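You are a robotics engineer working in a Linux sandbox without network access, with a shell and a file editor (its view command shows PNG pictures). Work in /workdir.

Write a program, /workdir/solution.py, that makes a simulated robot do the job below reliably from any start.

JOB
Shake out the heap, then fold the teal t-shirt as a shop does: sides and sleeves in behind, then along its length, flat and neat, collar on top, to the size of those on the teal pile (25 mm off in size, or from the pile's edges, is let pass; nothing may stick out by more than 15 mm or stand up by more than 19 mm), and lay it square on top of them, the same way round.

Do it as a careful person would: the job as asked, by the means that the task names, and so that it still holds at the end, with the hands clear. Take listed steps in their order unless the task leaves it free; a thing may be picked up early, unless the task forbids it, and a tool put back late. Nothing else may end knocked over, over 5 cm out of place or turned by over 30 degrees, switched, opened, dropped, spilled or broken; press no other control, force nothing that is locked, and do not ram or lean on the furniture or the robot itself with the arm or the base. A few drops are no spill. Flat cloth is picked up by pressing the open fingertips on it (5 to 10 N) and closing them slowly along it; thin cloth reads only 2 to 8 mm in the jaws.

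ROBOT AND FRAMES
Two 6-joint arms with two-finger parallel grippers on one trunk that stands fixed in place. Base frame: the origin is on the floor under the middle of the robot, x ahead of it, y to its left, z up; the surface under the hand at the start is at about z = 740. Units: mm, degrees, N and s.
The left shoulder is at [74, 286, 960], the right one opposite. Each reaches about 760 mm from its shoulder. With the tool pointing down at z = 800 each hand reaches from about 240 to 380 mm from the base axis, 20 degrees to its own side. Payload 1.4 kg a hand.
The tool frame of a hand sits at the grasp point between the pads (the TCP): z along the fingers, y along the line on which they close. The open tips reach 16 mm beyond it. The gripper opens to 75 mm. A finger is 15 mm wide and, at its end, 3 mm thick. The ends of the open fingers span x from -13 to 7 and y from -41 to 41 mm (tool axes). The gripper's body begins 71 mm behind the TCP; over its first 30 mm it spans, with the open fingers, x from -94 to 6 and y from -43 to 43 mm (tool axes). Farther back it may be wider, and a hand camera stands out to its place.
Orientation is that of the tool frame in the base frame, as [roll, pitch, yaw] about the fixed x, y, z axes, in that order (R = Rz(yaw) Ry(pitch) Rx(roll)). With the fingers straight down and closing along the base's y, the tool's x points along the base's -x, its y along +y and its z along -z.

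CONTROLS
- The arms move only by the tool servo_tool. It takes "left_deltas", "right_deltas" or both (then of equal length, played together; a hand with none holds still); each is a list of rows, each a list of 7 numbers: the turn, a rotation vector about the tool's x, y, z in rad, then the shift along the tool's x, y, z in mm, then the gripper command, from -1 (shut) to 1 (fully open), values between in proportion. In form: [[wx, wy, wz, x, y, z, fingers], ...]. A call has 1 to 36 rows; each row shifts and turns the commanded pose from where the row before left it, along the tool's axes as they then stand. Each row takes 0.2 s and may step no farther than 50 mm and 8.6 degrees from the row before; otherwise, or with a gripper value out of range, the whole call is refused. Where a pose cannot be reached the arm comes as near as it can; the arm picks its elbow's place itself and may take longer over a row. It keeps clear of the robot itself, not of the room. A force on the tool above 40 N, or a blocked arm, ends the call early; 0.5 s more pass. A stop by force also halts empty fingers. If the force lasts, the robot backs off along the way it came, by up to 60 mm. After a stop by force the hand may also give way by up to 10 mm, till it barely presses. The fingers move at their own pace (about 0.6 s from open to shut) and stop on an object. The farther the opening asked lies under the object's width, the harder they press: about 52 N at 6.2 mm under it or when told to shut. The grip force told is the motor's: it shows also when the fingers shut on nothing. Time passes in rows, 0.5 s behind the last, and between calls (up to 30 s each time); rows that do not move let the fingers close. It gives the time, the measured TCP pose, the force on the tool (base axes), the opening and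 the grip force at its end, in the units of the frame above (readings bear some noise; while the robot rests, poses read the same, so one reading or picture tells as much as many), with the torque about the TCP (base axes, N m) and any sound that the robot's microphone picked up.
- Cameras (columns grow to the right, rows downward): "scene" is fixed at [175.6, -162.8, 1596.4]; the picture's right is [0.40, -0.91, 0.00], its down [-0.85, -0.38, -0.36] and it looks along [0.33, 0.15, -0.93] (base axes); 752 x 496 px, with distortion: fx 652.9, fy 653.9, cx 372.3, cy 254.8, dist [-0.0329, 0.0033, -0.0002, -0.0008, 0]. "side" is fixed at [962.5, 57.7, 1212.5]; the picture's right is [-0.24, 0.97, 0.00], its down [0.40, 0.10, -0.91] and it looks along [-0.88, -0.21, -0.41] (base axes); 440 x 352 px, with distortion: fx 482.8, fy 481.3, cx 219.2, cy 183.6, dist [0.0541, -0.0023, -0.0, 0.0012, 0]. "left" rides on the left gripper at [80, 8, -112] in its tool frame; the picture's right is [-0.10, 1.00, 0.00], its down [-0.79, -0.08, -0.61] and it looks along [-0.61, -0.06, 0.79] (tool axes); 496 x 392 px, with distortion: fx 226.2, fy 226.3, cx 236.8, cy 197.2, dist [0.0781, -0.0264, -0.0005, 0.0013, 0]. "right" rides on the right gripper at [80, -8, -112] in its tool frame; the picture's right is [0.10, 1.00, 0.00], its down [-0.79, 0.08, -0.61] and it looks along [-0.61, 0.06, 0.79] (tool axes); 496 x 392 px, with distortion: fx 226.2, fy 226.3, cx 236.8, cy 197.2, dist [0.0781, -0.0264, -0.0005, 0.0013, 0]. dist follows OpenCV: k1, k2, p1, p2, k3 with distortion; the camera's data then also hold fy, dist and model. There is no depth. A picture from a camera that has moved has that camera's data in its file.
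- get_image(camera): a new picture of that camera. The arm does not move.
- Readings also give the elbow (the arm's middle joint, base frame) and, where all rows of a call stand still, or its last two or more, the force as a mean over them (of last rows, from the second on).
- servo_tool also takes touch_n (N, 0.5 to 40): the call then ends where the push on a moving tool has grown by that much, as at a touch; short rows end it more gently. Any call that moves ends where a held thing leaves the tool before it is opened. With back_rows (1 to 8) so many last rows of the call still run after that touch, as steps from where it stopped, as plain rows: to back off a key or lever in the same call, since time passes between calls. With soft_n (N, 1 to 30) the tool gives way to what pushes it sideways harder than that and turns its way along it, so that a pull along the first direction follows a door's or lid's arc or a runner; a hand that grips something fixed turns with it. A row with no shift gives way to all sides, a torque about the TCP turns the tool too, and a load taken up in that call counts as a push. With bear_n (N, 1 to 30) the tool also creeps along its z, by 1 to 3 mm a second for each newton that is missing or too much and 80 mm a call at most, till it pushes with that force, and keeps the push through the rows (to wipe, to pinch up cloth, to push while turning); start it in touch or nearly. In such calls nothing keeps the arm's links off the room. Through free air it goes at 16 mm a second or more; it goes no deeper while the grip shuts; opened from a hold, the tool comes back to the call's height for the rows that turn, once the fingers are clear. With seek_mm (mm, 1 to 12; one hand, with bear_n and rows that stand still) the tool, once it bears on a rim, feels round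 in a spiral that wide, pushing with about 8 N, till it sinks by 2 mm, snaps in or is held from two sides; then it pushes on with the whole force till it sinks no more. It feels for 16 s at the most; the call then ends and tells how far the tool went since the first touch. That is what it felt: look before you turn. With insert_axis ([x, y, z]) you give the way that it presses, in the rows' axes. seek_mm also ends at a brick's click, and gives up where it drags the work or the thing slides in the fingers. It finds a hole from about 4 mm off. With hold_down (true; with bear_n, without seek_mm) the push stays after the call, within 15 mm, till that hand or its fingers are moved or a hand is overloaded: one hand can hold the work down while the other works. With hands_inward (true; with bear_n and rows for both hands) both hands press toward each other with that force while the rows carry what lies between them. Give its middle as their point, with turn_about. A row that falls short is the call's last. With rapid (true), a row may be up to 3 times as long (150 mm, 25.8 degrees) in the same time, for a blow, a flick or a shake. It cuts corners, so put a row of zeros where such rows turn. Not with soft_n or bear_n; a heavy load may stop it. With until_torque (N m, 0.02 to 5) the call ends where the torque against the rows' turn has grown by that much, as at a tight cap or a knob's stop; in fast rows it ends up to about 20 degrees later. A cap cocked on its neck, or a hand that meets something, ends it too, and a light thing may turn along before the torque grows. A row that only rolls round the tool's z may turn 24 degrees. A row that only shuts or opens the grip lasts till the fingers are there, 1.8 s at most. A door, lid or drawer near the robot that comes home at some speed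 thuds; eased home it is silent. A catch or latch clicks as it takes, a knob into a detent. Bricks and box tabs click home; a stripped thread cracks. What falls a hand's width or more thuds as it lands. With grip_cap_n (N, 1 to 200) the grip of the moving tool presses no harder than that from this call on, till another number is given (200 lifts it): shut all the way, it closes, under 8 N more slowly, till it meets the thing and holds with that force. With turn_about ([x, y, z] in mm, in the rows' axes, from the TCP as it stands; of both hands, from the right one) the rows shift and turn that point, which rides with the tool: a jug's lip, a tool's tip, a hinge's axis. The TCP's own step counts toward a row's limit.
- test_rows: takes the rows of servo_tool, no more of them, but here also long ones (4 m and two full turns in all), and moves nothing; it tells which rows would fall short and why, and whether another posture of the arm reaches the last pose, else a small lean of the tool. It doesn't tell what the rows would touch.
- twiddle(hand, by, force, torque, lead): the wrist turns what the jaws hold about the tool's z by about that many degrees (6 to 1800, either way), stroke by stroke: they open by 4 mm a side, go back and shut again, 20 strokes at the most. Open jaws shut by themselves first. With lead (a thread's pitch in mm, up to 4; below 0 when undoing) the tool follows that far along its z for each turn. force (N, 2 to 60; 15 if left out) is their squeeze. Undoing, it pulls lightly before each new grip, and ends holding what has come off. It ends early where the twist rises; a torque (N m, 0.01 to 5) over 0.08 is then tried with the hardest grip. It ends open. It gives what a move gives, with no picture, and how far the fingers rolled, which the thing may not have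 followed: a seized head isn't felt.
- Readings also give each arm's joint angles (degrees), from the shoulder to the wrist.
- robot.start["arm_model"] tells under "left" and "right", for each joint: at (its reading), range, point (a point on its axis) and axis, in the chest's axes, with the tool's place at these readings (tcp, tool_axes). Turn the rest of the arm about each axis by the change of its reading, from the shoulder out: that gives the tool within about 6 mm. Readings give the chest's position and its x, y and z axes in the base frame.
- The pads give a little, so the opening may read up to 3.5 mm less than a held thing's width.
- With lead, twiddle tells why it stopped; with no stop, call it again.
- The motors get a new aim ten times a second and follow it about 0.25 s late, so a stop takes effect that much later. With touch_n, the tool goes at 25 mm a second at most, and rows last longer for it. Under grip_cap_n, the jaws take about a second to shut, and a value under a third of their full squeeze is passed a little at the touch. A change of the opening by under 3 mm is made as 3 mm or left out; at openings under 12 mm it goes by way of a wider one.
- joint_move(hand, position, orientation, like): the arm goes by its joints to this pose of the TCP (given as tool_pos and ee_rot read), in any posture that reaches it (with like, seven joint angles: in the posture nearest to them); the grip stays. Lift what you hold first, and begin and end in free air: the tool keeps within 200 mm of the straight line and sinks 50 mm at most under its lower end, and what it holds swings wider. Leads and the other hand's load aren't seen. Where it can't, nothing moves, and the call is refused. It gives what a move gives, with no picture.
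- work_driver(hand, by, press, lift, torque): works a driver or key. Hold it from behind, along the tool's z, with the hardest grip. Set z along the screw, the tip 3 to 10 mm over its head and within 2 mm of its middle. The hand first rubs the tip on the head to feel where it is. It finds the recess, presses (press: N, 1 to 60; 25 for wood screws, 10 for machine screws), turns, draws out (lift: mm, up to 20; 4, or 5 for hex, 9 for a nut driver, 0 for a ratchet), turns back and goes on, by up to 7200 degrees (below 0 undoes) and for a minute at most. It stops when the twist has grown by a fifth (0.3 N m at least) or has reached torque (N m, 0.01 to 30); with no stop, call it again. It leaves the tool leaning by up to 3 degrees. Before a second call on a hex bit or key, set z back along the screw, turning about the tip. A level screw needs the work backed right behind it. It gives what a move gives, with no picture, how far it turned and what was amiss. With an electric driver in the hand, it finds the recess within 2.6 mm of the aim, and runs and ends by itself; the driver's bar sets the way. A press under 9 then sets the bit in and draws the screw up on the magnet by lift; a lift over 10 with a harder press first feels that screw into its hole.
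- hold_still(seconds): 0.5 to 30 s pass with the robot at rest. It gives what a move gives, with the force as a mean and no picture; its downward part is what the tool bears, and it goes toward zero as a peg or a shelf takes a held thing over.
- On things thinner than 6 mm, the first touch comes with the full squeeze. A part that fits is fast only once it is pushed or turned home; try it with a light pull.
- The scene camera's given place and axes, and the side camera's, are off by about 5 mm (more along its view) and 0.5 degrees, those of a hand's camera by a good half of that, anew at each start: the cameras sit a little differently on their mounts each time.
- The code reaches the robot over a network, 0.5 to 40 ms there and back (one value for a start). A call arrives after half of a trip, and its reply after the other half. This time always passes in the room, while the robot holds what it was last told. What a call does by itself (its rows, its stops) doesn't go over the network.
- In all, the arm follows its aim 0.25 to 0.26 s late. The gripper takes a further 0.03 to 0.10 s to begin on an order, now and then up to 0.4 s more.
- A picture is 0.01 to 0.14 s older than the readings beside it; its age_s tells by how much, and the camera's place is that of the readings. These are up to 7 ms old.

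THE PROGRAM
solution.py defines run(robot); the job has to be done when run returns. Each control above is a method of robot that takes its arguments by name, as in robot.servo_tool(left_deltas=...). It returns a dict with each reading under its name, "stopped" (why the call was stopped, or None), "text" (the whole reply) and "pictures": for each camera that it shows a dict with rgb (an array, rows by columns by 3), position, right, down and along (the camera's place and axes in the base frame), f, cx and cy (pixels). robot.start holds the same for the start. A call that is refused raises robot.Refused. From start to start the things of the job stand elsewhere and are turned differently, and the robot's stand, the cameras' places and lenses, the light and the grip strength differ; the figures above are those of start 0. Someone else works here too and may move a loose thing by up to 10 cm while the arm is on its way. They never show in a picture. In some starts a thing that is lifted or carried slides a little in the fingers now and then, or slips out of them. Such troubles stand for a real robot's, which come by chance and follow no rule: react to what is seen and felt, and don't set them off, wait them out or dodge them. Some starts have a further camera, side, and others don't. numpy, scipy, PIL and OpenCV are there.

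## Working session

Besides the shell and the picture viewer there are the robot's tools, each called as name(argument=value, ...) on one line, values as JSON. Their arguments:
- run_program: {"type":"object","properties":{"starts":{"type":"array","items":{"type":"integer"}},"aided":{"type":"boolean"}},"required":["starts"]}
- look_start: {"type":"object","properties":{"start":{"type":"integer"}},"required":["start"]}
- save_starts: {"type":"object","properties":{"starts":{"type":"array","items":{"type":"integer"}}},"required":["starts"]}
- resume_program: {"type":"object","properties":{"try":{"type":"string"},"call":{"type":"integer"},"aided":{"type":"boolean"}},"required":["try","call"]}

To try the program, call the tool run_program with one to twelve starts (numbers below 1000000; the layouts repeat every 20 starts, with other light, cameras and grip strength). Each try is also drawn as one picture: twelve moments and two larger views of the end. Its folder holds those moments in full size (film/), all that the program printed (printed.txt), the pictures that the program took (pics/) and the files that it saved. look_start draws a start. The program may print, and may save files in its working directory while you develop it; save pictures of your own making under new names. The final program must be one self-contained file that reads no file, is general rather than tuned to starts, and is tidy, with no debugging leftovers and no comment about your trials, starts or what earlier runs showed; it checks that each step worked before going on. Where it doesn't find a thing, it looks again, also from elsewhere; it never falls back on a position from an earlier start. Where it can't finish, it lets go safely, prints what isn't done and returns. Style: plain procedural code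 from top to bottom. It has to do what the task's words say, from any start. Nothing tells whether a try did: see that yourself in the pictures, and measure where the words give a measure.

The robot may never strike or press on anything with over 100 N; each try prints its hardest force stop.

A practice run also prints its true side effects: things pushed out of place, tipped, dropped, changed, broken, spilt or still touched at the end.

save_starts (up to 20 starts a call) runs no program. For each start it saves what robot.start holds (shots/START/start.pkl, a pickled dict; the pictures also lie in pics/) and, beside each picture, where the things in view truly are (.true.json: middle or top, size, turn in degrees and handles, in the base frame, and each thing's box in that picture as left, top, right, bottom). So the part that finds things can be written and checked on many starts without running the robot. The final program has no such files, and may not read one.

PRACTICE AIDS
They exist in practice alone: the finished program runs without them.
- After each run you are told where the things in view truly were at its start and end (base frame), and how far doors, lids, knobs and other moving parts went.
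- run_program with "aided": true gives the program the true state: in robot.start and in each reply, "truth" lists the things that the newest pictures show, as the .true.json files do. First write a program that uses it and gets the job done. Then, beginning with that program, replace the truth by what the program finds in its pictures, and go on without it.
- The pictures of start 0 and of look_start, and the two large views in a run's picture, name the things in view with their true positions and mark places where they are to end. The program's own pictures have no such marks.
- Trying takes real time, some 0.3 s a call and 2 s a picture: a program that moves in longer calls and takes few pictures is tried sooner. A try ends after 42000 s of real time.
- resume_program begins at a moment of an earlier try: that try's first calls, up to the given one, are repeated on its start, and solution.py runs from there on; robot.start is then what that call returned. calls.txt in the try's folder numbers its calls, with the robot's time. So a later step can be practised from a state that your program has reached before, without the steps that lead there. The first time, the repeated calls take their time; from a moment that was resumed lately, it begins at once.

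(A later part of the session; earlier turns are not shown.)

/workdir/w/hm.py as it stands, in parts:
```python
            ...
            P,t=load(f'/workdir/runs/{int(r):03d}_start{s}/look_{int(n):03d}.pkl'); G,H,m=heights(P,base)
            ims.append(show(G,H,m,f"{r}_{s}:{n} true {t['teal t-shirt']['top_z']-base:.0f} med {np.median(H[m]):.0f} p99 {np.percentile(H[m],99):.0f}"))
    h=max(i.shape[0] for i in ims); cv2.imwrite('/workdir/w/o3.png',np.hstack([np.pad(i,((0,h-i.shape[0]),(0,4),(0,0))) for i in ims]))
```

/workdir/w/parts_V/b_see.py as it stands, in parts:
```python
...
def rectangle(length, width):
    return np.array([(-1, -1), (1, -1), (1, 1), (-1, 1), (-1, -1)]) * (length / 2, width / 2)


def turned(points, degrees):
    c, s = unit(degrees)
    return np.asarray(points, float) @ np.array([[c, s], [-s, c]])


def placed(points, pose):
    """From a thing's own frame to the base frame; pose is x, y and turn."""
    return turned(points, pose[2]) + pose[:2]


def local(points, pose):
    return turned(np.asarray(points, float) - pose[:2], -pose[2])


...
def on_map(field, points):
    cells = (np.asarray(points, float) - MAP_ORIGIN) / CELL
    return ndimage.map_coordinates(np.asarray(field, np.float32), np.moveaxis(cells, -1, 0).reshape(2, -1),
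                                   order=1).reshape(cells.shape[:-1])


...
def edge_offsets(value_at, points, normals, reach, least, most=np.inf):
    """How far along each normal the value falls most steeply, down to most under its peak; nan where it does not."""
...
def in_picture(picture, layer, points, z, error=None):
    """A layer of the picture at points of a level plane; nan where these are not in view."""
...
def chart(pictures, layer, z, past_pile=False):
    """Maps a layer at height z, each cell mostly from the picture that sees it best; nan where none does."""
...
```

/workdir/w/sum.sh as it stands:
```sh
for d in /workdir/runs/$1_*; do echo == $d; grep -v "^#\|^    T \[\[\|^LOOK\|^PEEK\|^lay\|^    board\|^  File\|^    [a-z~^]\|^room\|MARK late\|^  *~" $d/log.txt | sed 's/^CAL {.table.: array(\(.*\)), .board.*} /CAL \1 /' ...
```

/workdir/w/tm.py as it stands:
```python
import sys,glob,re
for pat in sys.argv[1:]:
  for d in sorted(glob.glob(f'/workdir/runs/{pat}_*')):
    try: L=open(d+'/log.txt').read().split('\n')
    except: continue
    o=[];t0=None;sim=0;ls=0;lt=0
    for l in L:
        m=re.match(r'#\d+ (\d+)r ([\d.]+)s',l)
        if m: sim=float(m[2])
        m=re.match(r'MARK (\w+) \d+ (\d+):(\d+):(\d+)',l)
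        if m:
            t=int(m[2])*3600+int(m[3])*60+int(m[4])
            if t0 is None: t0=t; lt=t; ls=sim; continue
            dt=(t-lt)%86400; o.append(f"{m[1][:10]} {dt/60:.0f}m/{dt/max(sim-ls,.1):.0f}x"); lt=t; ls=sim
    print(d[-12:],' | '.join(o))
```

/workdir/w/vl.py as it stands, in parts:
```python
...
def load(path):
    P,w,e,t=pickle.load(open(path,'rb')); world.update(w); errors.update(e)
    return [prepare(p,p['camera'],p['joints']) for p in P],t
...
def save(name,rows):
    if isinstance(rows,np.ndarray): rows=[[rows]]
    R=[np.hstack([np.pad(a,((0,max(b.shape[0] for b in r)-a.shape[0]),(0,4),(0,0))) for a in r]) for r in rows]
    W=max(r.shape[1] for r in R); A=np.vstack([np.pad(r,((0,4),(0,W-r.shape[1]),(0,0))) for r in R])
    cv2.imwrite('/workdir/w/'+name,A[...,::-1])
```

```bash
cd /workdir && python3 w/tm.py 092 && sh w/sum.sh 092 300 | grep -v "^skim\|^board\|^CAL" | head -150
```

```text
092_start176 make_room 1m/2x | take_heap 2m/8x | take_shoul 22m/24x | take_one_s 19m/24x | fold_secon 7m/15x | swing_roun 5m/13x | fold_lengt 21m/32x | push_away 13m/21x | stack 20m/9x | pat_flat 4m/8x | make_room 10m/6x | take_heap 2m/14x | take_shoul 22m/11x | take_one_s 7m/8x | fold_secon 6m/6x | swing_roun 2m/4x | fold_lengt 7m/10x | push_away 4m/7x | stack 9m/4x | pat_flat 3m/6x | make_room 7m/4x | take_heap 2m/10x
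092_start261 make_room 1m/2x | take_heap 2m/7x | take_shoul 28m/25x | take_one_s 21m/28x | fold_secon 10m/20x | swing_roun 6m/17x | fold_lengt 18m/26x | push_away 14m/23x | stack 15m/7x | pat_flat 3m/8x | make_room 13m/7x | take_heap 3m/14x | make_room 20m/10x | take_heap 4m/8x
092_start267 make_room 1m/2x | take_heap 2m/7x | take_shoul 42m/28x | take_one_s 27m/32x | fold_secon 8m/17x | swing_roun 5m/14x | fold_lengt 23m/32x | push_away 9m/13x | stack 11m/5x | pat_flat 3m/7x | check_pile 0m/2x | put_board_ 12m/10x
092_start274 make_room 1m/2x | take_heap 2m/8x | take_shoul 25m/26x | take_one_s 22m/27x | fold_secon 10m/20x | swing_roun 7m/19x | fold_lengt 23m/31x | push_away 16m/24x | stack 13m/6x | pat_flat 3m/6x | check_pile 0m/2x | put_board_ 10m/7x
092_start278 make_room 5m/2x | take_heap 2m/8x | take_shoul 21m/22x | take_one_s 20m/25x | fold_secon 9m/18x | swing_roun 6m/17x | fold_lengt 25m/33x | push_away 18m/27x | stack 13m/6x | pat_flat 3m/6x | make_room 11m/6x | take_heap 2m/13x | take_shoul 24m/11x | take_one_s 7m/8x | fold_secon 6m/6x | swing_roun 1m/4x | fold_lengt 8m/11x | push_away 5m/5x | stack 9m/4x | pat_flat 3m/6x | make_room 7m/4x | take_heap 1m/10x
092_start282 make_room 1m/2x | take_heap 5m/14x | take_shoul 25m/26x | take_one_s 25m/31x | fold_secon 11m/24x | swing_roun 4m/12x | fold_lengt 22m/31x | push_away 14m/22x | stack 12m/6x | pat_flat 3m/7x | check_pile 0m/2x | put_board_ 9m/7x
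== /workdir/runs/092_start176
MARK find_bearings 26 03:20:20
MARK make_room 49 03:21:24
MARK take_heap 63 03:23:29
RATIO 31.465603903438282
diagonal 767.9079265284851
sleeve [932.6 199.6 -53.4] 0.7524752475247525
neck [899.4 241.4 -48.7] 0.9782608695652174 [8.7 8.2]
MARK take_shoulders 100 03:45:57
shoulders 408.64989066775723
corner [358.5 -79. ] [359.  -54.8] -144.32494533387862
side 611.0453572754666
MARK take_one_side 129 04:05:16
inspect [636.1 298.4  -0.1] 1.0 [625.8 291.    1.9] 1.0
print 0.0
fold [(191.0, -100), (168.0, -500)] slack [-19.4  -2.5] [636.1 298.4   1. ]
strip [678.9 307.8  -2.3] [678.9 307.8  -2.3]
MARK fold_second_side 150 04:12:16
widths [276.5, 287.5, 291.5]
swing [807.9 251.  -47.9] 0
MARK swing_round 167 04:16:56
end [775.3 290.2 -41.5] 0.6941176470588235
lane 119.75 {'left': -659.5, 'right': -635.5} [788.6 278.4 -42.5] [779.4 286.4 -40.3]
follow [654.2  29.5 -90. ] [668.   43.3 -85.7] 1.0
stroke {'left': -110.57065188155256, 'right': 128.30893656234798} -320.0 [628.7 109.  -40.3] [668.   43.3 -87.7]
overlap -40 79.0 -1.2765241683261683
overlap -10.0 94.0 -1.577515130120945
overlap 0.0 {'left': -3.280768058161299, 'right': 3.280768058161299}
overlap (98.0, -0.05337711069418339)
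MARK fold_length 212 04:38:15
packet [375.   14.    6.2] 97.0 -0.09529616724738683 [[-149, -146, -146, -146, -146, -146, -146, -147, -147, -147, -146, -145, -145, -137], [147, 147, 146, 147, 148, 149, 149, 150, 149, 147, 148, 145, 144, 134]]
grips {'left': array([ 35.2, 119.1, 739. ]), 'right': array([  36.9, -119.2,  739.5])}
MARK push_away 256 04:50:58
packet [612.4  53.2   1.8] 91.0 -0.15391986062717747 [[-148, -148, -149, -148, -147, -145, -145, -146, -145, -145, -145, -143, -142, -133], [146, 149, 148, 148, 147, 149, 149, 150, 150, 148, 146, 145, 143, 134]]
follow [612.4  53.2   1.8] [613.   53.    1.8] 0.9478260869565217
grips {'left': array([ 34.8, 118.4, 744.5]), 'right': array([  34.7, -118.8,  745.6])}
MARK stack 384 05:10:37
MARK pat_flat 405 05:14:29
pile [-10.9  34.4  16.6   8.6] 104.0 0.25261324041812044
check_pile: the shirt does not lie square on the pile
pile [-10.9  32.2  16.8   7.5] 104.5 0.2568011257035649
check_pile: the shirt does not lie square on the pile
MARK make_room 505 05:24:34
MARK take_heap 510 05:26:36
RATIO 15.948533802377451
diagonal 580.7376440262254
RATIO 10.885842085739199
diagonal 767.0359598440749
sleeve [ 959.9 -167.3 -125.7] 0.9900990099009901
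neck [ 967.2 -145.6 -125. ] 0.9130434782608695 [ 4.4 14.7]
MARK take_shoulders 594 05:49:06
shoulders 388.58693979540345
corner [ 358.5 -119. ] [356.7 -45. ] -134.29346989770173
side 639.6797447260869
MARK take_one_side 624 05:55:47
inspect [687.  308.9   1. ] 0.9661016949152542 [642.3 317.9   0.1] 0.7777777777777778
print 0.23197492163009403
side 645.0673804366608
inspect [679.9 303.4  -1. ] 1.0 [704.9 295.3  -4.5] 1.0
print 0.0
fold [(152.0, -100), (152.0, -500)] slack [-37.6   2.1] [679.9 303.4  -2.3]
strip [677.9 303.5  -2.3] [677.9 303.5  -2.3]
MARK fold_second_side 666 06:01:57
widths [266.5, 283.0, 280.5]
swing [806.8 255.7 -46.9] 0
MARK swing_round 683 06:03:31
end [817.2 256.2 -44.6] 0.8588235294117647
lane 114.75 {'left': -639.5, 'right': -656.5} [780.1 289.7 -39.7] [773.2 295.2 -37.8]
follow [654.1  23.7 -90. ] [668.5  32.4 -86.9] 0.971830985915493
stroke {'left': -100.51506795267328, 'right': 123.52305872470697} -320.0 [626.4 106.2 -37.8] [668.5  32.4 -88.7]
overlap -40 96.0 7.716196868223321
overlap -35.5 96.5 6.954791160408218
overlap -30.5 {'left': 16.16040029171071, 'right': -16.16040029171071}
overlap (97.0, 0.05939551089863135)
MARK fold_length 728 06:10:32
packet [371.2  20.7   2. ] 97.0 0.02508710801393644 [[-163, -146, -147, -147, -148, -147, -147, -146, -146, -145, -145, -144, -144, -138], [148, 147, 147, 147, 148, 148, 149, 150, 150, 145, 146, 149, 143, 139]]
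grips {'left': array([ 35.7, 126.1, 740. ]), 'right': array([  35. , -127.4,  739.1])}
MARK push_away 772 06:14:41
packet [614.   33.    0.3] 95.0 0.07429779522802651 [[-146, -149, -150, -151, -150, -148, -148, -148, -146, -145, -143, -142, -142, -141], [149, 150, 149, 150, 151, 149, 149, 148, 147, 146, 146, 149, 147, 139]]
follow [614.   33.    0.3] [613.7  33.1   0.3] 0.9316239316239316
grips {'left': array([ 36.1, 118.9, 744.8]), 'right': array([  34.6, -117.6,  744.9])}
MARK stack 899 06:23:13
MARK pat_flat 920 06:25:48
pile [-9.1 31.4 11.9  9. ] 108.5 -0.021896707943219577
check_pile: the shirt does not lie square on the pile
pile [-9.1 29.8 12.2  9.2] 109.0 -0.0255209906372698
check_pile: the shirt does not lie square on the pile
MARK make_room 1019 06:32:48
MARK take_heap 1025 06:34:27
Traceback (most recent call last):
AssertionError: dev limit
013 049 058 072 092 1019 115 138 159 176 194 198 202 209 221 265 288 311 333 340 403 414 429 460 483 505 519 527 552 565 587 609 633 654 675 692 710 714 718 725 737 781 804 827 848 855 918 929 944 975 998 
== /workdir/runs/092_start261
MARK find_bearings 26 03:20:20
MARK make_room 48 03:21:19
MARK take_heap 62 03:22:59
RATIO 30.455994837492423
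diagonal 772.336757667823
sleeve [935.3 174.4 -44.4] 0.9900990099009901
neck [920.8 183.  -42.8] 0.8260869565217391 [ 1.3 -1. ]
MARK take_shoulders 106 03:50:46
shoulders 423.9944941041905
corner [ 420.6 -113.5] [394.6 -62.1] -151.99724705209525
side 599.8254759862299
MARK take_one_side 136 04:12:14
inspect [683.9 305.   -1.8] 0.9090909090909091 [692.8 285.7  -1.1] 0.8
print 0.0
fold [(151.0, -100), (146.0, -500)] slack [-12.1   3.5] [683.9 305.   -0.3]
strip [682.1 306.9  -1. ] [682.1 306.9  -2.5]
MARK fold_second_side 157 04:21:46
widths [260.5, 288.5, 298.5]
swing [809.7 266.7 -46.5] -66.32921885494909
MARK swing_round 174 04:27:49
end [715.9 286.2 -32.2] 0.5647058823529412
lane 129.25 {'left': -637.5, 'right': -634.5} [746.1 266.3 -35. ] [748.  264.9 -34.6]
follow [657.3  -8.2 -90. ] [665.4   9.6 -84.7] 1.0
stroke {'left': -118.92129889663828, 'right': 138.70295228766815} -320.0 [623.2  84.3 -34.6] [665.4   9.6 -86.9]
overlap -40 65.5 -2.725135231122905
overlap 10.25 96.5 -3.1501194841760376
overlap 15.25 {'left': -7.28949275362333, 'right': 7.28949275362333}
overlap (96.5, -0.06541501976284624)
MARK fold_length 219 04:45:33
packet [387.5 -13.7   3.6] 97.0 -0.055411655874191765 [[-149, -148, -147, -146, -145, -144, -144, -145, -146, -144, -144, -144, -145, -145], [148, 147, 147, 148, 147, 149, 152, 154, 153, 150, 151, 149, 147, 139]]
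grips {'left': array([ 35.1, 120. , 742.7]), 'right': array([  36.4, -119.7,  739.2])}
MARK push_away 263 04:59:17
packet [619.2   0.5   3.1] 89.0 -0.1038205980066459 [[-148, -149, -150, -149, -150, -149, -148, -149, -148, -146, -145, -143, -145, -146], [145, 150, 151, 147, 149, 151, 152, 153, 154, 150, 150, 148, 145, 138]]
follow [619.2   0.5   3.1] [620.1   0.4   3.2] 1.0
grips {'left': array([ 35.5, 119. , 746.9]), 'right': array([  34.4, -118.7,  744.2])}
MARK stack 389 05:14:18
MARK pat_flat 410 05:17:46
pile [-6.8 25.4 14.   5.4] 102.0 -0.02604529616724774
check_pile: the shirt does not lie square on the pile
pile [-6.8 25.4 11.8  5.4] 102.0 -0.024477351916376903
check_pile: the shirt does not lie square on the pile
MARK make_room 508 05:30:18
MARK take_heap 513 05:33:03
RATIO 14.823722616485927
diagonal 589.1359681814154
RATIO 8.675267913984898
diagonal 767.93576171466
sleeve [ 971.7 -256.5 -138.7] 0.693069306930693
neck [ 988.6 -240.9 -137.3] 0.7857142857142857 [7.6 2.7]
take_shoulders: the left hand cannot reach [692. 312. 870.]
MARK make_room 601 05:53:26
MARK take_heap 628 05:57:32
Traceback (most recent call last):
```

```bash
cd /workdir && sh w/sum.sh 092 260 | grep -v "^skim\|^board\|^CAL\|^RATIO\|^grips\|^follow\|^MARK make\|^MARK find\|^MARK take_heap" | awk '/092_start267/{p=1} p' | cut -c1-250
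```

```text
== /workdir/runs/092_start267
diagonal 685.6575506341936
diagonal 772.2797477279374
sleeve [963.6 109.7 -48.8] 1.0
neck [959.8 109.6 -48.2] 0.782608695652174 [ 1.9 -4.3]
MARK take_shoulders 122 04:04:43
shoulders 411.912436831052
corner [ 381.9 -142.5] [ 376.9 -100. ] -190.956218415526
side 588.5528310497969
MARK take_one_side 151 04:31:34
inspect [643.7 262.8   1.2] 1.0 [647.4 252.4   1.7] 0.9777777777777777
print 0.0
fold [(178.0, -100), (149.0, -500)] slack [-15.6  -6.6] [643.7 262.8   2. ]
strip [674.9 274.8  -2.1] [674.9 274.8  -2.1]
MARK fold_second_side 172 04:39:47
widths [285.0, 287.5, 287.0]
swing [784.4 223.8 -42. ] 6.901885758474634
MARK swing_round 189 04:44:47
end [757.1 255.7 -35.6] 0.5764705882352941
lane 128.25 {'left': -639.5, 'right': -633.0} [756.9 255.8 -36.5] [746.7 262.8 -34. ]
stroke {'left': -121.88477124680274, 'right': 135.45282079189195} -320.0 [622.5  78.4 -34. ] [660.5 -19.3 -91.2]
overlap -40 82.5 -1.3425578997402834
overlap -15.25 98.5 -0.3992737248298328
overlap -14.25 {'left': -2.1443891550521794, 'right': 2.1443891550521794}
overlap (99.0, -0.03573454339194494)
MARK fold_length 234 05:08:14
packet [376.4 -26.1   0.7] 101.0 -0.0309617918313571 [[-152, -150, -149, -148, -147, -146, -145, -144, -143, -143, -144, -144, -142, -139], [151, 150, 149, 149, 147, 147, 147, 147, 147, 147, 146, 146, 140, 138]]
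MARK push_away 278 05:17:02
packet [612.  -24.4  -0.8] 97.0 -0.058504173081597985 [[-151, -149, -149, -150, -150, -149, -147, -145, -145, -144, -142, -145, -143, -138], [149, 149, 147, 146, 147, 147, 146, 144, 145, 146, 147, 147, 140, 138]]
MARK stack 404 05:27:38
MARK pat_flat 425 05:30:53
pile [ 5.4 21.3  5.6  7.9] 107.0 -0.006692406692407668
MARK check_pile 434 05:31:10
MARK put_board_back 501 05:43:35
END 05:43:35
013 047 056 070 092 114 137 160 181 198 216 220 224 231 243 287 310 333 353 360 423 434 459 482 501 
== /workdir/runs/092_start274
diagonal 800.2198430506572
sleeve [970.6 267.7 -48.3] 1.0
neck [964.6 272.7 -47.7] 0.9782608695652174 [-0.7  1.1]
MARK take_shoulders 107 03:48:42
shoulders 411.0696312905857
corner [ 386.2 -149.6] [383.8 -57.5] -145.53481564529284
side 637.0553710743363
MARK take_one_side 137 04:10:26
inspect [687.6 314.1  -1.5] 1.0 [694.4 310.1  -1.4] 0.9777777777777777
print 0.0
fold [(149.0, -100), (155.0, -500)] slack [-4.9  6.5] [687.6 314.1  -0.8]
strip [681.1 311.9   0.1] [681.1 311.9  -2.4]
MARK fold_second_side 159 04:20:17
widths [280.5, 281.5, 286.5]
swing [810.1 275.9 -48.5] 0
MARK swing_round 176 04:26:56
end [791.4 303.6 -44.3] 0.6941176470588235
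lane 119.75 {'left': -650.0, 'right': -645.5} [789.9 305.  -43.3] [770.2 322.1 -38.7]
stroke {'left': -102.46544665842394, 'right': 126.417063432556} -320.0 [627.3 143.9 -38.7] [668.8  52.3 -91.5]
overlap -40 88.0 6.3843092392481
overlap -23.5 99.0 4.435057375775635
overlap -23.5 {'left': 12.437051031294466, 'right': -12.437051031294466}
overlap (98.0, 0.013039355144618191)
MARK fold_length 221 04:49:27
packet [396.9  53.6  -0.7] 97.0 0.025187617260788903 [[-151, -145, -141, -139, -139, -140, -142, -142, -142, -139, -137, -136, -123, -135], [141, 141, 141, 142, 142, 142, 143, 142, 141, 140, 138, 136, 134, 123]]
MARK push_away 265 05:05:16
packet [625.5  56.3  -0.3] 92.0 -0.10715979137031688 [[-142, -145, -145, -144, -144, -143, -142, -141, -141, -139, -137, -126, -124, -135], [143, 145, 146, 145, 144, 144, 143, 142, 141, 140, 137, 135, 131, 125]]
MARK stack 393 05:18:13
MARK pat_flat 414 05:21:10
pile [ 1.1 24.8 21.5  7.6] 112.0 0.1896358543417354
MARK check_pile 423 05:21:27
MARK put_board_back 506 05:31:33
END 05:31:33
013 051 060 075 098 122 146 168 185 203 207 211 218 230 274 297 320 342 349 412 423 448 470 488 506 
== /workdir/runs/092_start278
diagonal 755.0009543971364
sleeve [892.5 266.  -47.9] 0.9801980198019802
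neck [902.1 252.2 -48.8] 0.9565217391304348 [ 1.8 -8.2]
MARK take_shoulders 193 03:48:09
shoulders 425.2285302830653
corner [ 385.7 -124.3] [381.2 -62.5] -152.61426514153266
side 608.6150320816023
MARK take_one_side 223 04:08:04
inspect [653.  304.3  -2.1] 1.0 [641.9 292.1   0.4] 0.9777777777777777
print 0.0
fold [(170.0, -100), (161.0, -500)] slack [-17.9   4.6] [653.  304.3  -0.6]
strip [671.3 307.5  -1.9] [671.3 307.5  -1.9]
MARK fold_second_side 244 04:16:38
widths [292.5, 295.0, 301.5]
swing [777.8 266.9 -42. ] 0
MARK swing_round 261 04:22:23
end [715.8 320.1 -31.9] 0.7294117647058823
lane 123.25 {'left': -650.5, 'right': -636.0} [735.4 307.8 -33.1] [738.9 305.4 -33.2]
stroke {'left': -115.7882179883821, 'right': 132.16417538822915} -320.0 [621.7 126.2 -33.2] [677.6  40.4 -89.2]
overlap -40 93.5 4.661520737388422
overlap -31.75 95.0 3.77220815609587
overlap -23.75 {'left': 9.97807172230775, 'right': -9.97807172230775}
overlap (102.0, 0.0049833887043177864)
MARK fold_length 307 04:47:02
packet [381.4  18.7   3.4] 99.0 -0.051958063521431494 [[-152, -150, -150, -150, -150, -149, -148, -148, -148, -148, -147, -146, -145, -130], [150, 150, 150, 150, 150, 150, 150, 149, 149, 149, 149, 149, 148, 138]]
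MARK push_away 351 05:04:52
packet [614.5  44.3   0.2] 93.0 -0.1581848384173964 [[-151, -150, -151, -151, -151, -149, -147, -147, -146, -145, -144, -143, -142, -128], [150, 150, 150, 150, 150, 150, 149, 150, 149, 148, 147, 147, 143, 137]]
MARK stack 479 05:17:50
MARK pat_flat 500 05:20:34
pile [ 1.6 28.5 18.2 14.5] 111.0 0.16866791744840604
check_pile: the shirt does not lie square on the pile
pile [ 1.6 30.3 18.2 14.3] 110.5 0.17256097560975633
check_pile: the shirt does not lie square on the pile
diagonal 594.8573772824556
diagonal 774.6613342496986
sleeve [ 953.3 -168.5 -127.7] 0.9504950495049505
neck [ 956.9 -154.3 -127.8] 0.9782608695652174 [ 4.2 15.4]
MARK take_shoulders 689 05:57:50
shoulders 395.5737532890479
corner [ 360.4 -156.2] [363.8 -63.8] -137.78687664452394
side 622.9716704956732
MARK take_one_side 720 06:04:52
inspect [704.2 308.4  -3.2] 0.9322033898305084 [667.7 310.7   0. ] 0.7333333333333333
print 0.11128526645768025
side 638.1824201041551
inspect [676.1 310.4  -0. ] 1.0 [707.  299.4  -2.5] 0.9555555555555556
print 0.0
fold [(153.0, -100), (144.0, -500)] slack [-31.2  -3. ] [676.1 310.4   0.2]
strip [677.4 313.9  -1.1] [677.4 313.9  -2. ]
MARK fold_second_side 762 06:11:21
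widths [289.5, 289.5, 282.5]
swing [793.3 266.7 -44.5] 0
MARK swing_round 779 06:12:45
end [773.4 297.3 -38.3] 0.9176470588235294
lane 116.0 {'left': -642.5, 'right': -652.5} [761.2 306.8 -36.9] [749.2 315.4 -34.5]
stroke {'left': -104.47624928970451, 'right': 125.23135234166978} -320.0 [623.1 132.  -34.5] [669.4  39.9 -90.8]
overlap -40 105.5 8.645427893695436
overlap -40.0 108.5 8.373998544219779
overlap -40.0 {'left': 18.951472795497292, 'right': -18.951472795497292}
overlap (107.0, 0.09995623153517709)
MARK fold_length 825 06:20:30
packet [364.  28.   3.] 102.5 0.041463414634146586 [[-161, -153, -150, -151, -152, -152, -152, -152, -150, -149, -148, -146, -144, -139], [154, 151, 151, 150, 149, 148, 148, 146, 147, 150, 154, 148, 144, 139]]
push_away: the shirt is not folded neatly to the size of the pile
packet [365.2  27.7   3.1] 102.5 0.03310104529616714 [[-160, -154, -151, -152, -152, -153, -152, -152, -151, -150, -148, -147, -144, -139], [154, 152, 151, 150, 149, 148, 148, 146, 147, 150, 154, 147, 145, 139]]
MARK push_away 884 06:25:10
packet [613.2  46.2   1.4] 101.0 0.044686411149826015 [[-149, -149, -150, -148, -146, -146, -147, -146, -146, -145, -145, -144, -143, -141], [149, 149, 150, 150, 148, 147, 147, 147, 146, 148, 153, 150, 143, 140]]
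MARK stack 1011 06:33:42
MARK pat_flat 1032 06:36:20
pile [-18.3  31.7  18.5  17. ] 110.0 0.005209906372696326
check_pile: the shirt does not lie square on the pile
pile [-18.3  31.7  19.4  17. ] 110.0 0.01215644820295858
check_pile: the shirt does not lie square on the pile
Traceback (most recent call last):
AssertionError: dev limit
013 049 068 086 1030 104 1041 1056 1087 1110 1131 123 142 151 165 185 209 232 253 270 289 293 297 304 316 360 383 406 428 435 498 509 524 555 578 600 614 622 647 660 681 704 729 750 771 788 807 811 815 822 834 849 893 916 939 960 967 
== /workdir/runs/092_start282
diagonal 746.8989312379688
sleeve [923.1 175.9 -47.3] 0.9207920792079208
neck [915.5 184.2 -46.3] 0.9782608695652174 [1.9 1.9]
MARK take_shoulders 98 03:51:24
shoulders 400.83434413964227
corner [ 372.8 -121.2] [373.8 -50. ] -140.41717206982113
side 592.9185329477427
MARK take_one_side 127 04:16:22
inspect [689.3 299.6  -2.4] 1.0 [690.2 294.5  -1.8] 1.0
print 0.0
fold [(146.0, -100), (139.0, -500)] slack [-1.1 13.1] [689.3 299.6  -1.7]
strip [683.2 302.5  -2.7] [683.2 302.5  -2.7]
MARK fold_second_side 148 04:27:40
widths [278.0, 281.0, 289.0]
swing [804.8 256.6 -47.2] -35.441803680011844
MARK swing_round 165 04:31:59
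end [762.6 281.6 -37.1] 0.7058823529411765
lane 125.5 {'left': -640.5, 'right': -638.5} [765.2 279.6 -38.1] [758.  285.  -36.6]
stroke {'left': -121.9212713521936, 'right': 130.31908923681922} -320.0 [625.2 105.9 -36.6] [658.   33.9 -87.3]
overlap -40 89.0 3.079398602750151
overlap -25.0 97.0 1.0181479983162083
overlap -21.0 {'left': 4.936369773519292, 'right': -4.936369773519292}
overlap (97.5, 0.02534843205574923)
MARK fold_length 210 04:54:23
packet [365.8   7.3   6.2] 99.0 -0.03196864111498245 [[-145, -143, -144, -144, -145, -146, -146, -146, -146, -144, -144, -140, -135, -132], [146, 144, 142, 141, 139, 139, 139, 138, 138, 136, 135, 134, 135, 135]]
MARK push_away 254 05:07:53
packet [615.   39.8   3.5] 91.0 -0.06263066202090564 [[-142, -143, -147, -147, -147, -147, -147, -148, -147, -145, -146, -144, -135, -129], [144, 144, 141, 140, 140, 139, 139, 139, 139, 135, 135, 134, 133, 134]]
MARK stack 382 05:20:08
MARK pat_flat 403 05:23:10
pile [ 9.3 19.6 12.8  4.2] 114.0 0.13856275303643734
MARK check_pile 412 05:23:26
MARK put_board_back 479 05:32:01
END 05:32:01
013 047 056 070 090 113 136 157 174 192 196 200 207 219 263 286 309 331 338 401 412 433 456 479 
```

```bash
cd /workdir/w && cat lk.py vl.py; cat ../runs/092_start267/printed.txt | head; ls ../runs/092_start267 | head -80 | tr '\n' ' '
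```

```text
"""lk.py cols run_start:n ... : maps of looks"""
from vl import *
import os; os.system("rm -f /workdir/w/o.png")
args=sys.argv[1:]; S=1; box=(100,950,-600,600)
if args[0].startswith('-s'): S=int(args.pop(0)[2:])
if args[0].startswith('-b'): box=eval(args.pop(0)[2:])
cols=int(args.pop(0)); ims=[]
for a in args:
    r,ns=a.split(':'); r,s=r.split('_'); d=glob.glob(f'/workdir/runs/{int(r):03d}_start{s}')[0]
    fs=[f'{d}/look_{int(n):03d}.pkl' for n in ns.split(',')] if ns[0]!='>' else [f for f in sorted(glob.glob(d+'/look_*')) if int(f[-7:-4])>int(ns[1:])]
    for f in fs:
        P,t=load(f); m=colour(P,745,S,1.3); truthdots(m,t,S); m=crop(m,*box,S).copy(); cv2.putText(m,f'{r}_{s}:{f[-7:-4]}',(4,14),0,.5,(255,255,0)); ims.append(m)
save('o.png',[ims[i:i+cols] for i in range(0,len(ims),cols)])
import sys,pickle; sys.path.insert(0,'/workdir/w'); sys.path.insert(0,'/workdir/w/parts')
import numpy as np, cv2, glob, importlib, os
for f in sorted(glob.glob('/workdir/w/parts/?_*.py')): exec('from %s import *'%os.path.basename(f)[:-3])
np.set_printoptions(precision=1,suppress=True,linewidth=200,legacy='1.25')
def load(path):
    P,w,e,t=pickle.load(open(path,'rb')); world.update(w); errors.update(e)
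    return [prepare(p,p['camera'],p['joints']) for p in P],t
def px(p,s=1): # map image: x up, y left
    c=(np.asarray(p,float)[...,:2]-MAP_ORIGIN)/CELL
    return np.stack([(MAP_XY.shape[1]-1-c[...,1])*s,(MAP_XY.shape[0]-1-c[...,0])*s],-1)
def img(field,s=1):
    f=np.asarray(field,np.float32)
    if f.ndim==2: f=np.dstack([f]*3)
    bad=np.isnan(f).any(2); a=(np.nan_to_num(f).clip(0,1)*255).astype(np.uint8); a[bad]=(90,0,90)
    a=np.ascontiguousarray(a[::-1,::-1]); return cv2.resize(a,None,fx=s,fy=s,interpolation=cv2.INTER_CUBIC) if s!=1 else a
def colour(P,z=743,s=1,gain=1.5): return img(chart(P,'colour',z).clip(0,9)**0.7*gain*0.7,s)
def line(a,pts,c=(255,0,0),s=1,closed=False): cv2.polylines(a,[(px(pts,s)*8+(s-1)*4).round().astype(np.int32)],closed,c,1,cv2.LINE_AA,3)
def dot(a,p,c=(255,0,0),s=1,r=3): cv2.circle(a,tuple((px(p,s)+(s-1)/2).round().astype(int)),r,c,1)
def crop(a,x0,x1,y0,y1,s=1):
    (u0,v0),(u1,v1)=px([(x1,y1),(x0,y0)],s).astype(int); return a[max(v0,0):v1,max(u0,0):u1]
def truthdots(a,t,s=1):
    sh=t.get('teal t-shirt')
    if sh and 'own_corners' in sh:
        for p in sh['own_corners']: dot(a,p,(255,255,0),s)
def save(name,rows):
    if isinstance(rows,np.ndarray): rows=[[rows]]
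    R=[np.hstack([np.pad(a,((0,max(b.shape[0] for b in r)-a.shape[0]),(0,4),(0,0))) for a in r]) for r in rows]
    W=max(r.shape[1] for r in R); A=np.vstack([np.pad(r,((0,4),(0,W-r.shape[1]),(0,0))) for r in R])
    cv2.imwrite('/workdir/w/'+name,A[...,::-1])
cal.pkl calls.txt film film.png log.txt look_013.pkl look_047.pkl look_056.pkl look_070.pkl look_092.pkl look_114.pkl look_137.pkl look_160.pkl look_181.pkl look_198.pkl look_216.pkl look_220.pkl look_224.pkl look_231.pkl look_243.pkl look_287.pkl look_310.pkl look_333.pkl look_353.pkl look_360.pkl look_423.pkl look_434.pkl look_459.pkl look_482.pkl look_501.pkl pics printed.txt snap_167_side.png snap_168_scene.png snap_204_side.png snap_205_scene.png snap_207_side.png snap_208_scene.png snap_210_side.png snap_211_scene.png snap_213_side.png snap_214_scene.png snap_218_side.png snap_219_scene.png snap_222_side.png snap_223_scene.png snap_226_side.png snap_227_scene.png snap_229_side.png snap_230_scene.png snap_248_side.png snap_249_scene.png snap_251_side.png snap_252_scene.png snap_255_side.png snap_256_scene.png snap_258_side.png snap_259_scene.png snap_262_side.png snap_263_scene.png snap_266_side.png snap_267_scene.png snap_270_side.png snap_271_scene.png snap_273_side.png snap_274_scene.png snap_276_side.png snap_277_scene.png snap_365_side.png snap_366_scene.png snap_368_side.png snap_369_scene.png snap_372_side.png snap_373_scene.png snap_375_side.png snap_376_scene.png snap_378_side.png snap_379_scene.png snap_381_side.png snap_382_scene.png 
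```

```bash
cd /workdir/w && cat > pl.py <<'E'
"""pl.py cols run_start:n : views at pile height, in the pile's frame"""
from vl import *
args=sys.argv[1:]; cols=int(args.pop(0)); ims=[]
for a in args:
    r,ns=a.split(':'); r,s=r.split('_'); d=glob.glob(f'/workdir/runs/{int(r):03d}_start{s}')[0]
    for n in ns.split(','):
        P,t=load(f'{d}/look_{int(n):03d}.pkl'); c=chart(P,'colour',PILE_Z+8); K=1.1
        g=np.moveaxis(np.mgrid[235:-235:-1/K,200:-200:-1/K],0,-1); w=placed(g,world['pile'])
        m=(np.dstack([on_map(np.nan_to_num(c[...,k]),w) for k in range(3)]).clip(0,9)**0.7*1.1*255).clip(0,255).astype(np.uint8).copy()
        cv2.rectangle(m,(int((200-143)*K),int((235-186)*K)),(int(343*K),int(421*K)),(255,0,0),1)
        cv2.putText(m,f'{r}_{s}:{n}',(4,14),0,.5,(0,0,255)); ims.append(m)
save('o.png',[ims[i:i+cols] for i in range(0,len(ims),cols)])
E
python3 pl.py 4 92_176:414,929 92_261:419 92_267:434 92_274:423 92_278:509,1041 92_282:412
```

```text
(no output)
```

View /workdir/w/o.png

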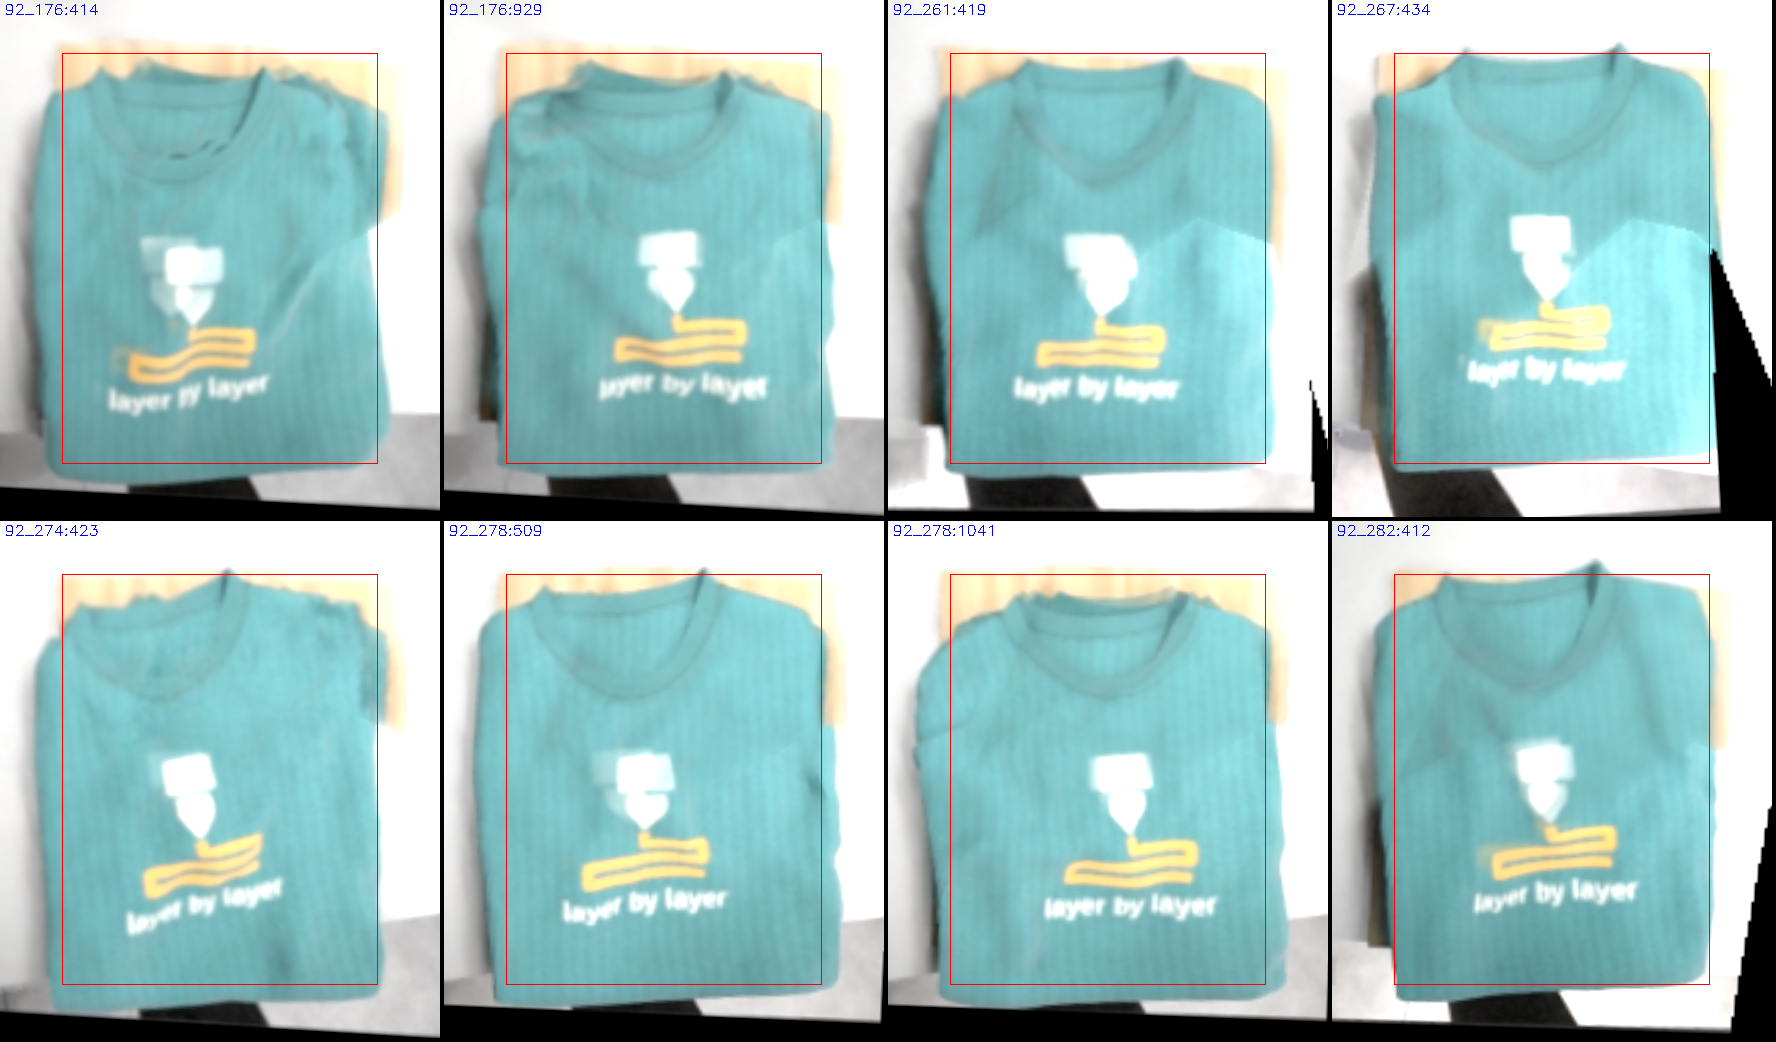

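```bash
cd /workdir/w && cat > pe.py <<'E'
"""edges of the shirt on the pile, per camera"""
from vl import *
for a in sys.argv[1:]:
    r,ns=a.split(':'); r,s=r.split('_'); d=glob.glob(f'/workdir/runs/{int(r):03d}_start{s}')[0]
    for n in ns.split(','):
        P,t=load(f'{d}/look_{int(n):03d}.pkl'); pile=world['pile']; print(a,n,'pile',pile,'board',world['board'])
        if 'pile' in t:
            p=t['pile']; print('   true pile in est',local(p['centre'][:2],pile),p['yaw']+90-pile[2],'shirt corners',[local(c[:2],pile).round().tolist() for c in t['teal t-shirt']['corners']])
        for p in P:
            f=in_picture(p,'cloth',MAP_XY,PILE_Z+10); e=eye(p)[0]; o=[]
            for sgn in (1,-1):
                pts=np.c_[(-150,-75,0,60,110),[143*sgn]*5].astype(float)
                o.append(edge_offsets(lambda q:on_map(f,q),placed(pts,pile),turned([(0,sgn)]*5,pile[2]),45,.3))
            pts=np.c_[[-186]*3,(100,0,-100)].astype(float); o.append(edge_offsets(lambda q:on_map(f,q),placed(pts,pile),turned([(-1,0)]*3,pile[2]),45,.3))
            print('   ',p['camera'][0],local(e[:2],pile).round(),round(e[2]-PILE_Z-10),'L',o[0],'R',o[1],'near',o[2])
E
python3 pe.py 91_243:421 92_176:340,414,929 92_261:419 92_267:360,434 92_274:423 92_278:509,1041 92_282:412 | sed 's/\. / /g;s/\.\]/]/g;s/nan/ -/g'
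```

```text
91_243:421 421 pile [383.3  23    5.1] board [391.7  22.5   2.3]
   true pile in est [3  3.7] -1.1199657230453388 shirt corners [[161.0, 126.0], [-170.0, 146.0], [-192.0, -129.0], [142.0, -138.0]]
    l [ 91 150] 377 L [ -  -  -  -  -] R [-8  9 10  8 -2] near [ -  8 14]
    r [ -45 -154] 438 L [ - 14 16 10  0] R [ -  -  -  5  8] near [ -  -  -]
    l [-33  88] 545 L [ -  -  - 11  -] R [ -  -  -  - -6] near [ -  -  -]
    r [   2 -570] 426 L [ -  -  -  -  -] R [ -  -  -  -  -] near [ -  -  -]
92_176:340,414,929 340 pile [377.7  50.2   1.1] board [387.3  50.6   0.1]
    l [ 96 138] 378 L [ -  -  -  -  -] R [-14 -18 -16 -13 -13] near [-20   - -21]
    r [  -9 -196] 432 L [  - -21 -17 -14 -14] R [ -  -  -  6  9] near [ -  -  -]
    l [-26  70] 536 L [ -  - -8 -5 -4] R [  -   -   -   - -10] near [ -  -  -]
    r [  64 -589] 422 L [ -  -  -  -  -] R [ -  -  -  -  -] near [ -  -  -]
92_176:340,414,929 414 pile [375.9  46.7   3 ] board [386.9  50.1   0.1]
    l [102 137] 378 L [14  -  -  -  -] R [  9   1  -9 -13 -12] near [12  -  3]
    r [ -15 -193] 432 L [ - 32 30 29 22] R [ -  -  -  4  8] near [ -  -  -]
    l [-21  76] 534 L [ -  - 27 26 19] R [  -   -   -   - -10] near [ -  -  -]
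    r [  47 -587] 421 L [ -  -  -  -  -] R [ -  -  -  -  -] near [ -  -  -]
92_176:340,414,929 929 pile [379.8  27.5   3.3] board [389.9  30.5   0.6]
    l [100 155] 376 L [ -  -  -  -  -] R [10  1  6  0 -4] near [ -  -  6]
    r [ -19 -172] 431 L [ - 27 31 28 29] R [ -  -  -  3  8] near [ -  -  -]
    l [-24  93] 533 L [ -  -  - 21 15] R [ -  -  -  - -9] near [ -  -  -]
    r [  41 -567] 420 L [ -  -  -  -  -] R [ -  -  -  -  -] near [ -  -  -]
92_261:419 419 pile [388   -3.4   0.3] board [395.4  -2.4  -2.6]
    l [ 69 186] 372 L [ -  -  -  -  -] R [6 2 1 3 3] near [ -  7  4]
    r [ -29 -131] 433 L [ - 15 25 23 15] R [ -  -  -  4  4] near [ -  -  -]
    l [-48 115] 535 L [ -  -  -  - 15] R [ -  -  -  -  1] near [ -  -  -]
    r [  58 -531] 421 L [ -  -  -  -  -] R [ -  -  -  -  -] near [ -  -  -]
92_267:360,434 360 pile [397.3 -31.6  -3.2] board [402.2 -31.3  -5.9]
    l [ 48 212] 375 L [ -  -  -  -  -] R [-34 -36 -30 -26 -26] near [  - -16 -18]
    r [-19 -89] 436 L [ -8 -12 -11  -9 -10] R [ -  -  - -4  0] near [ -  -  -]
    l [-63 134] 540 L [ -  -  -  -  -] R [  -   -   - -16 -12] near [ -  -  -]
    r [  95 -489] 424 L [ -  -  -  -  -] R [ -  -  -  -  -] near [ -  -  -]
92_267:360,434 434 pile [397.3 -31.3  -3.1] board [402.6 -31.2  -5.9]
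    l [ 49 214] 374 L [ -  -  -  -  -] R [ -  -  -  -  -] near [ - -3 -8]
    r [-20 -89] 435 L [14 16 21 19 14] R [ -  -  -  3  0] near [ -  -  -]
    l [-61 135] 541 L [ -  -  -  -  -] R [ -  -  -  8  3] near [ -  -  -]
    r [  95 -489] 422 L [ -  -  -  -  -] R [ -  -  -  -  -] near [ -  -  -]
92_274:423 423 pile [380.4  56.2   3.4] board [389.3  51.6   3.3]
    l [ 81 118] 374 L [ - 17  -  -  -] R [  3   0  -4  -6 -14] near [ -  - 12]
    r [ -39 -194] 443 L [ - 23 25 22 20] R [ -  -  -  5  8] near [ -  -  -]
    l [-36  49] 544 L [18 17 23 24 20] R [ -  -  -  -  -] near [ -  -  -]
    r [  21 -598] 431 L [ -  -  -  -  -] R [ -  -  -  -  -] near [ -  -  -]
92_278:509,1041 509 pile [371.1  41.5   2.4] board [382.2  40.6   2.2]
    l [ 88 135] 374 L [ -  -  -  -  -] R [14  8 10  8  3] near [ -  -  7]
    r [ -11 -189] 434 L [ - 33 32 27 20] R [ -  -  -  0  4] near [ -  -  -]
    l [-29  65] 542 L [ - 24 29 27 24] R [ -  -  -  -  -] near [ -  -  -]
    r [  51 -586] 423 L [ -  -  -  -  -] R [ -  -  -  -  -] near [ -  -  -]
92_278:509,1041 1041 pile [370   39.7   2.1] board [380.8  40.8   1.9]
    l [ 89 136] 374 L [ -  -  -  -  -] R [17 10 12  7  1] near [ -  - 11]
    r [  -9 -191] 437 L [ - 29 42 39 20] R [ -  -  -  1  4] near [ -  -  -]
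    l [-29  66] 543 L [ - 21 28 31 17] R [ -  -  -  -  -] near [ -  -  -]
    r [  57 -582] 425 L [ -  -  -  -  -] R [ -  -  -  -  -] near [ -  -  -]
92_282:412 412 pile [383.7  32.5   1.7] board [390.6  34.5  -1.1]
    l [ 62 137] 369 L [ -  -  -  -  -] R [-4  1  3  4  0] near [13  -  0]
    r [ -26 -165] 435 L [11 16 20 17 12] R [ -  -  - -1  3] near [ -  -  -]
    l [-33  50] 535 L [ -  -  -  - 16] R [ -  -  -  3  2] near [ -  -  -]
    r [  46 -562] 424 L [ -  -  -  -  -] R [ -  -  -  -  -] near [ -  -  -]
```

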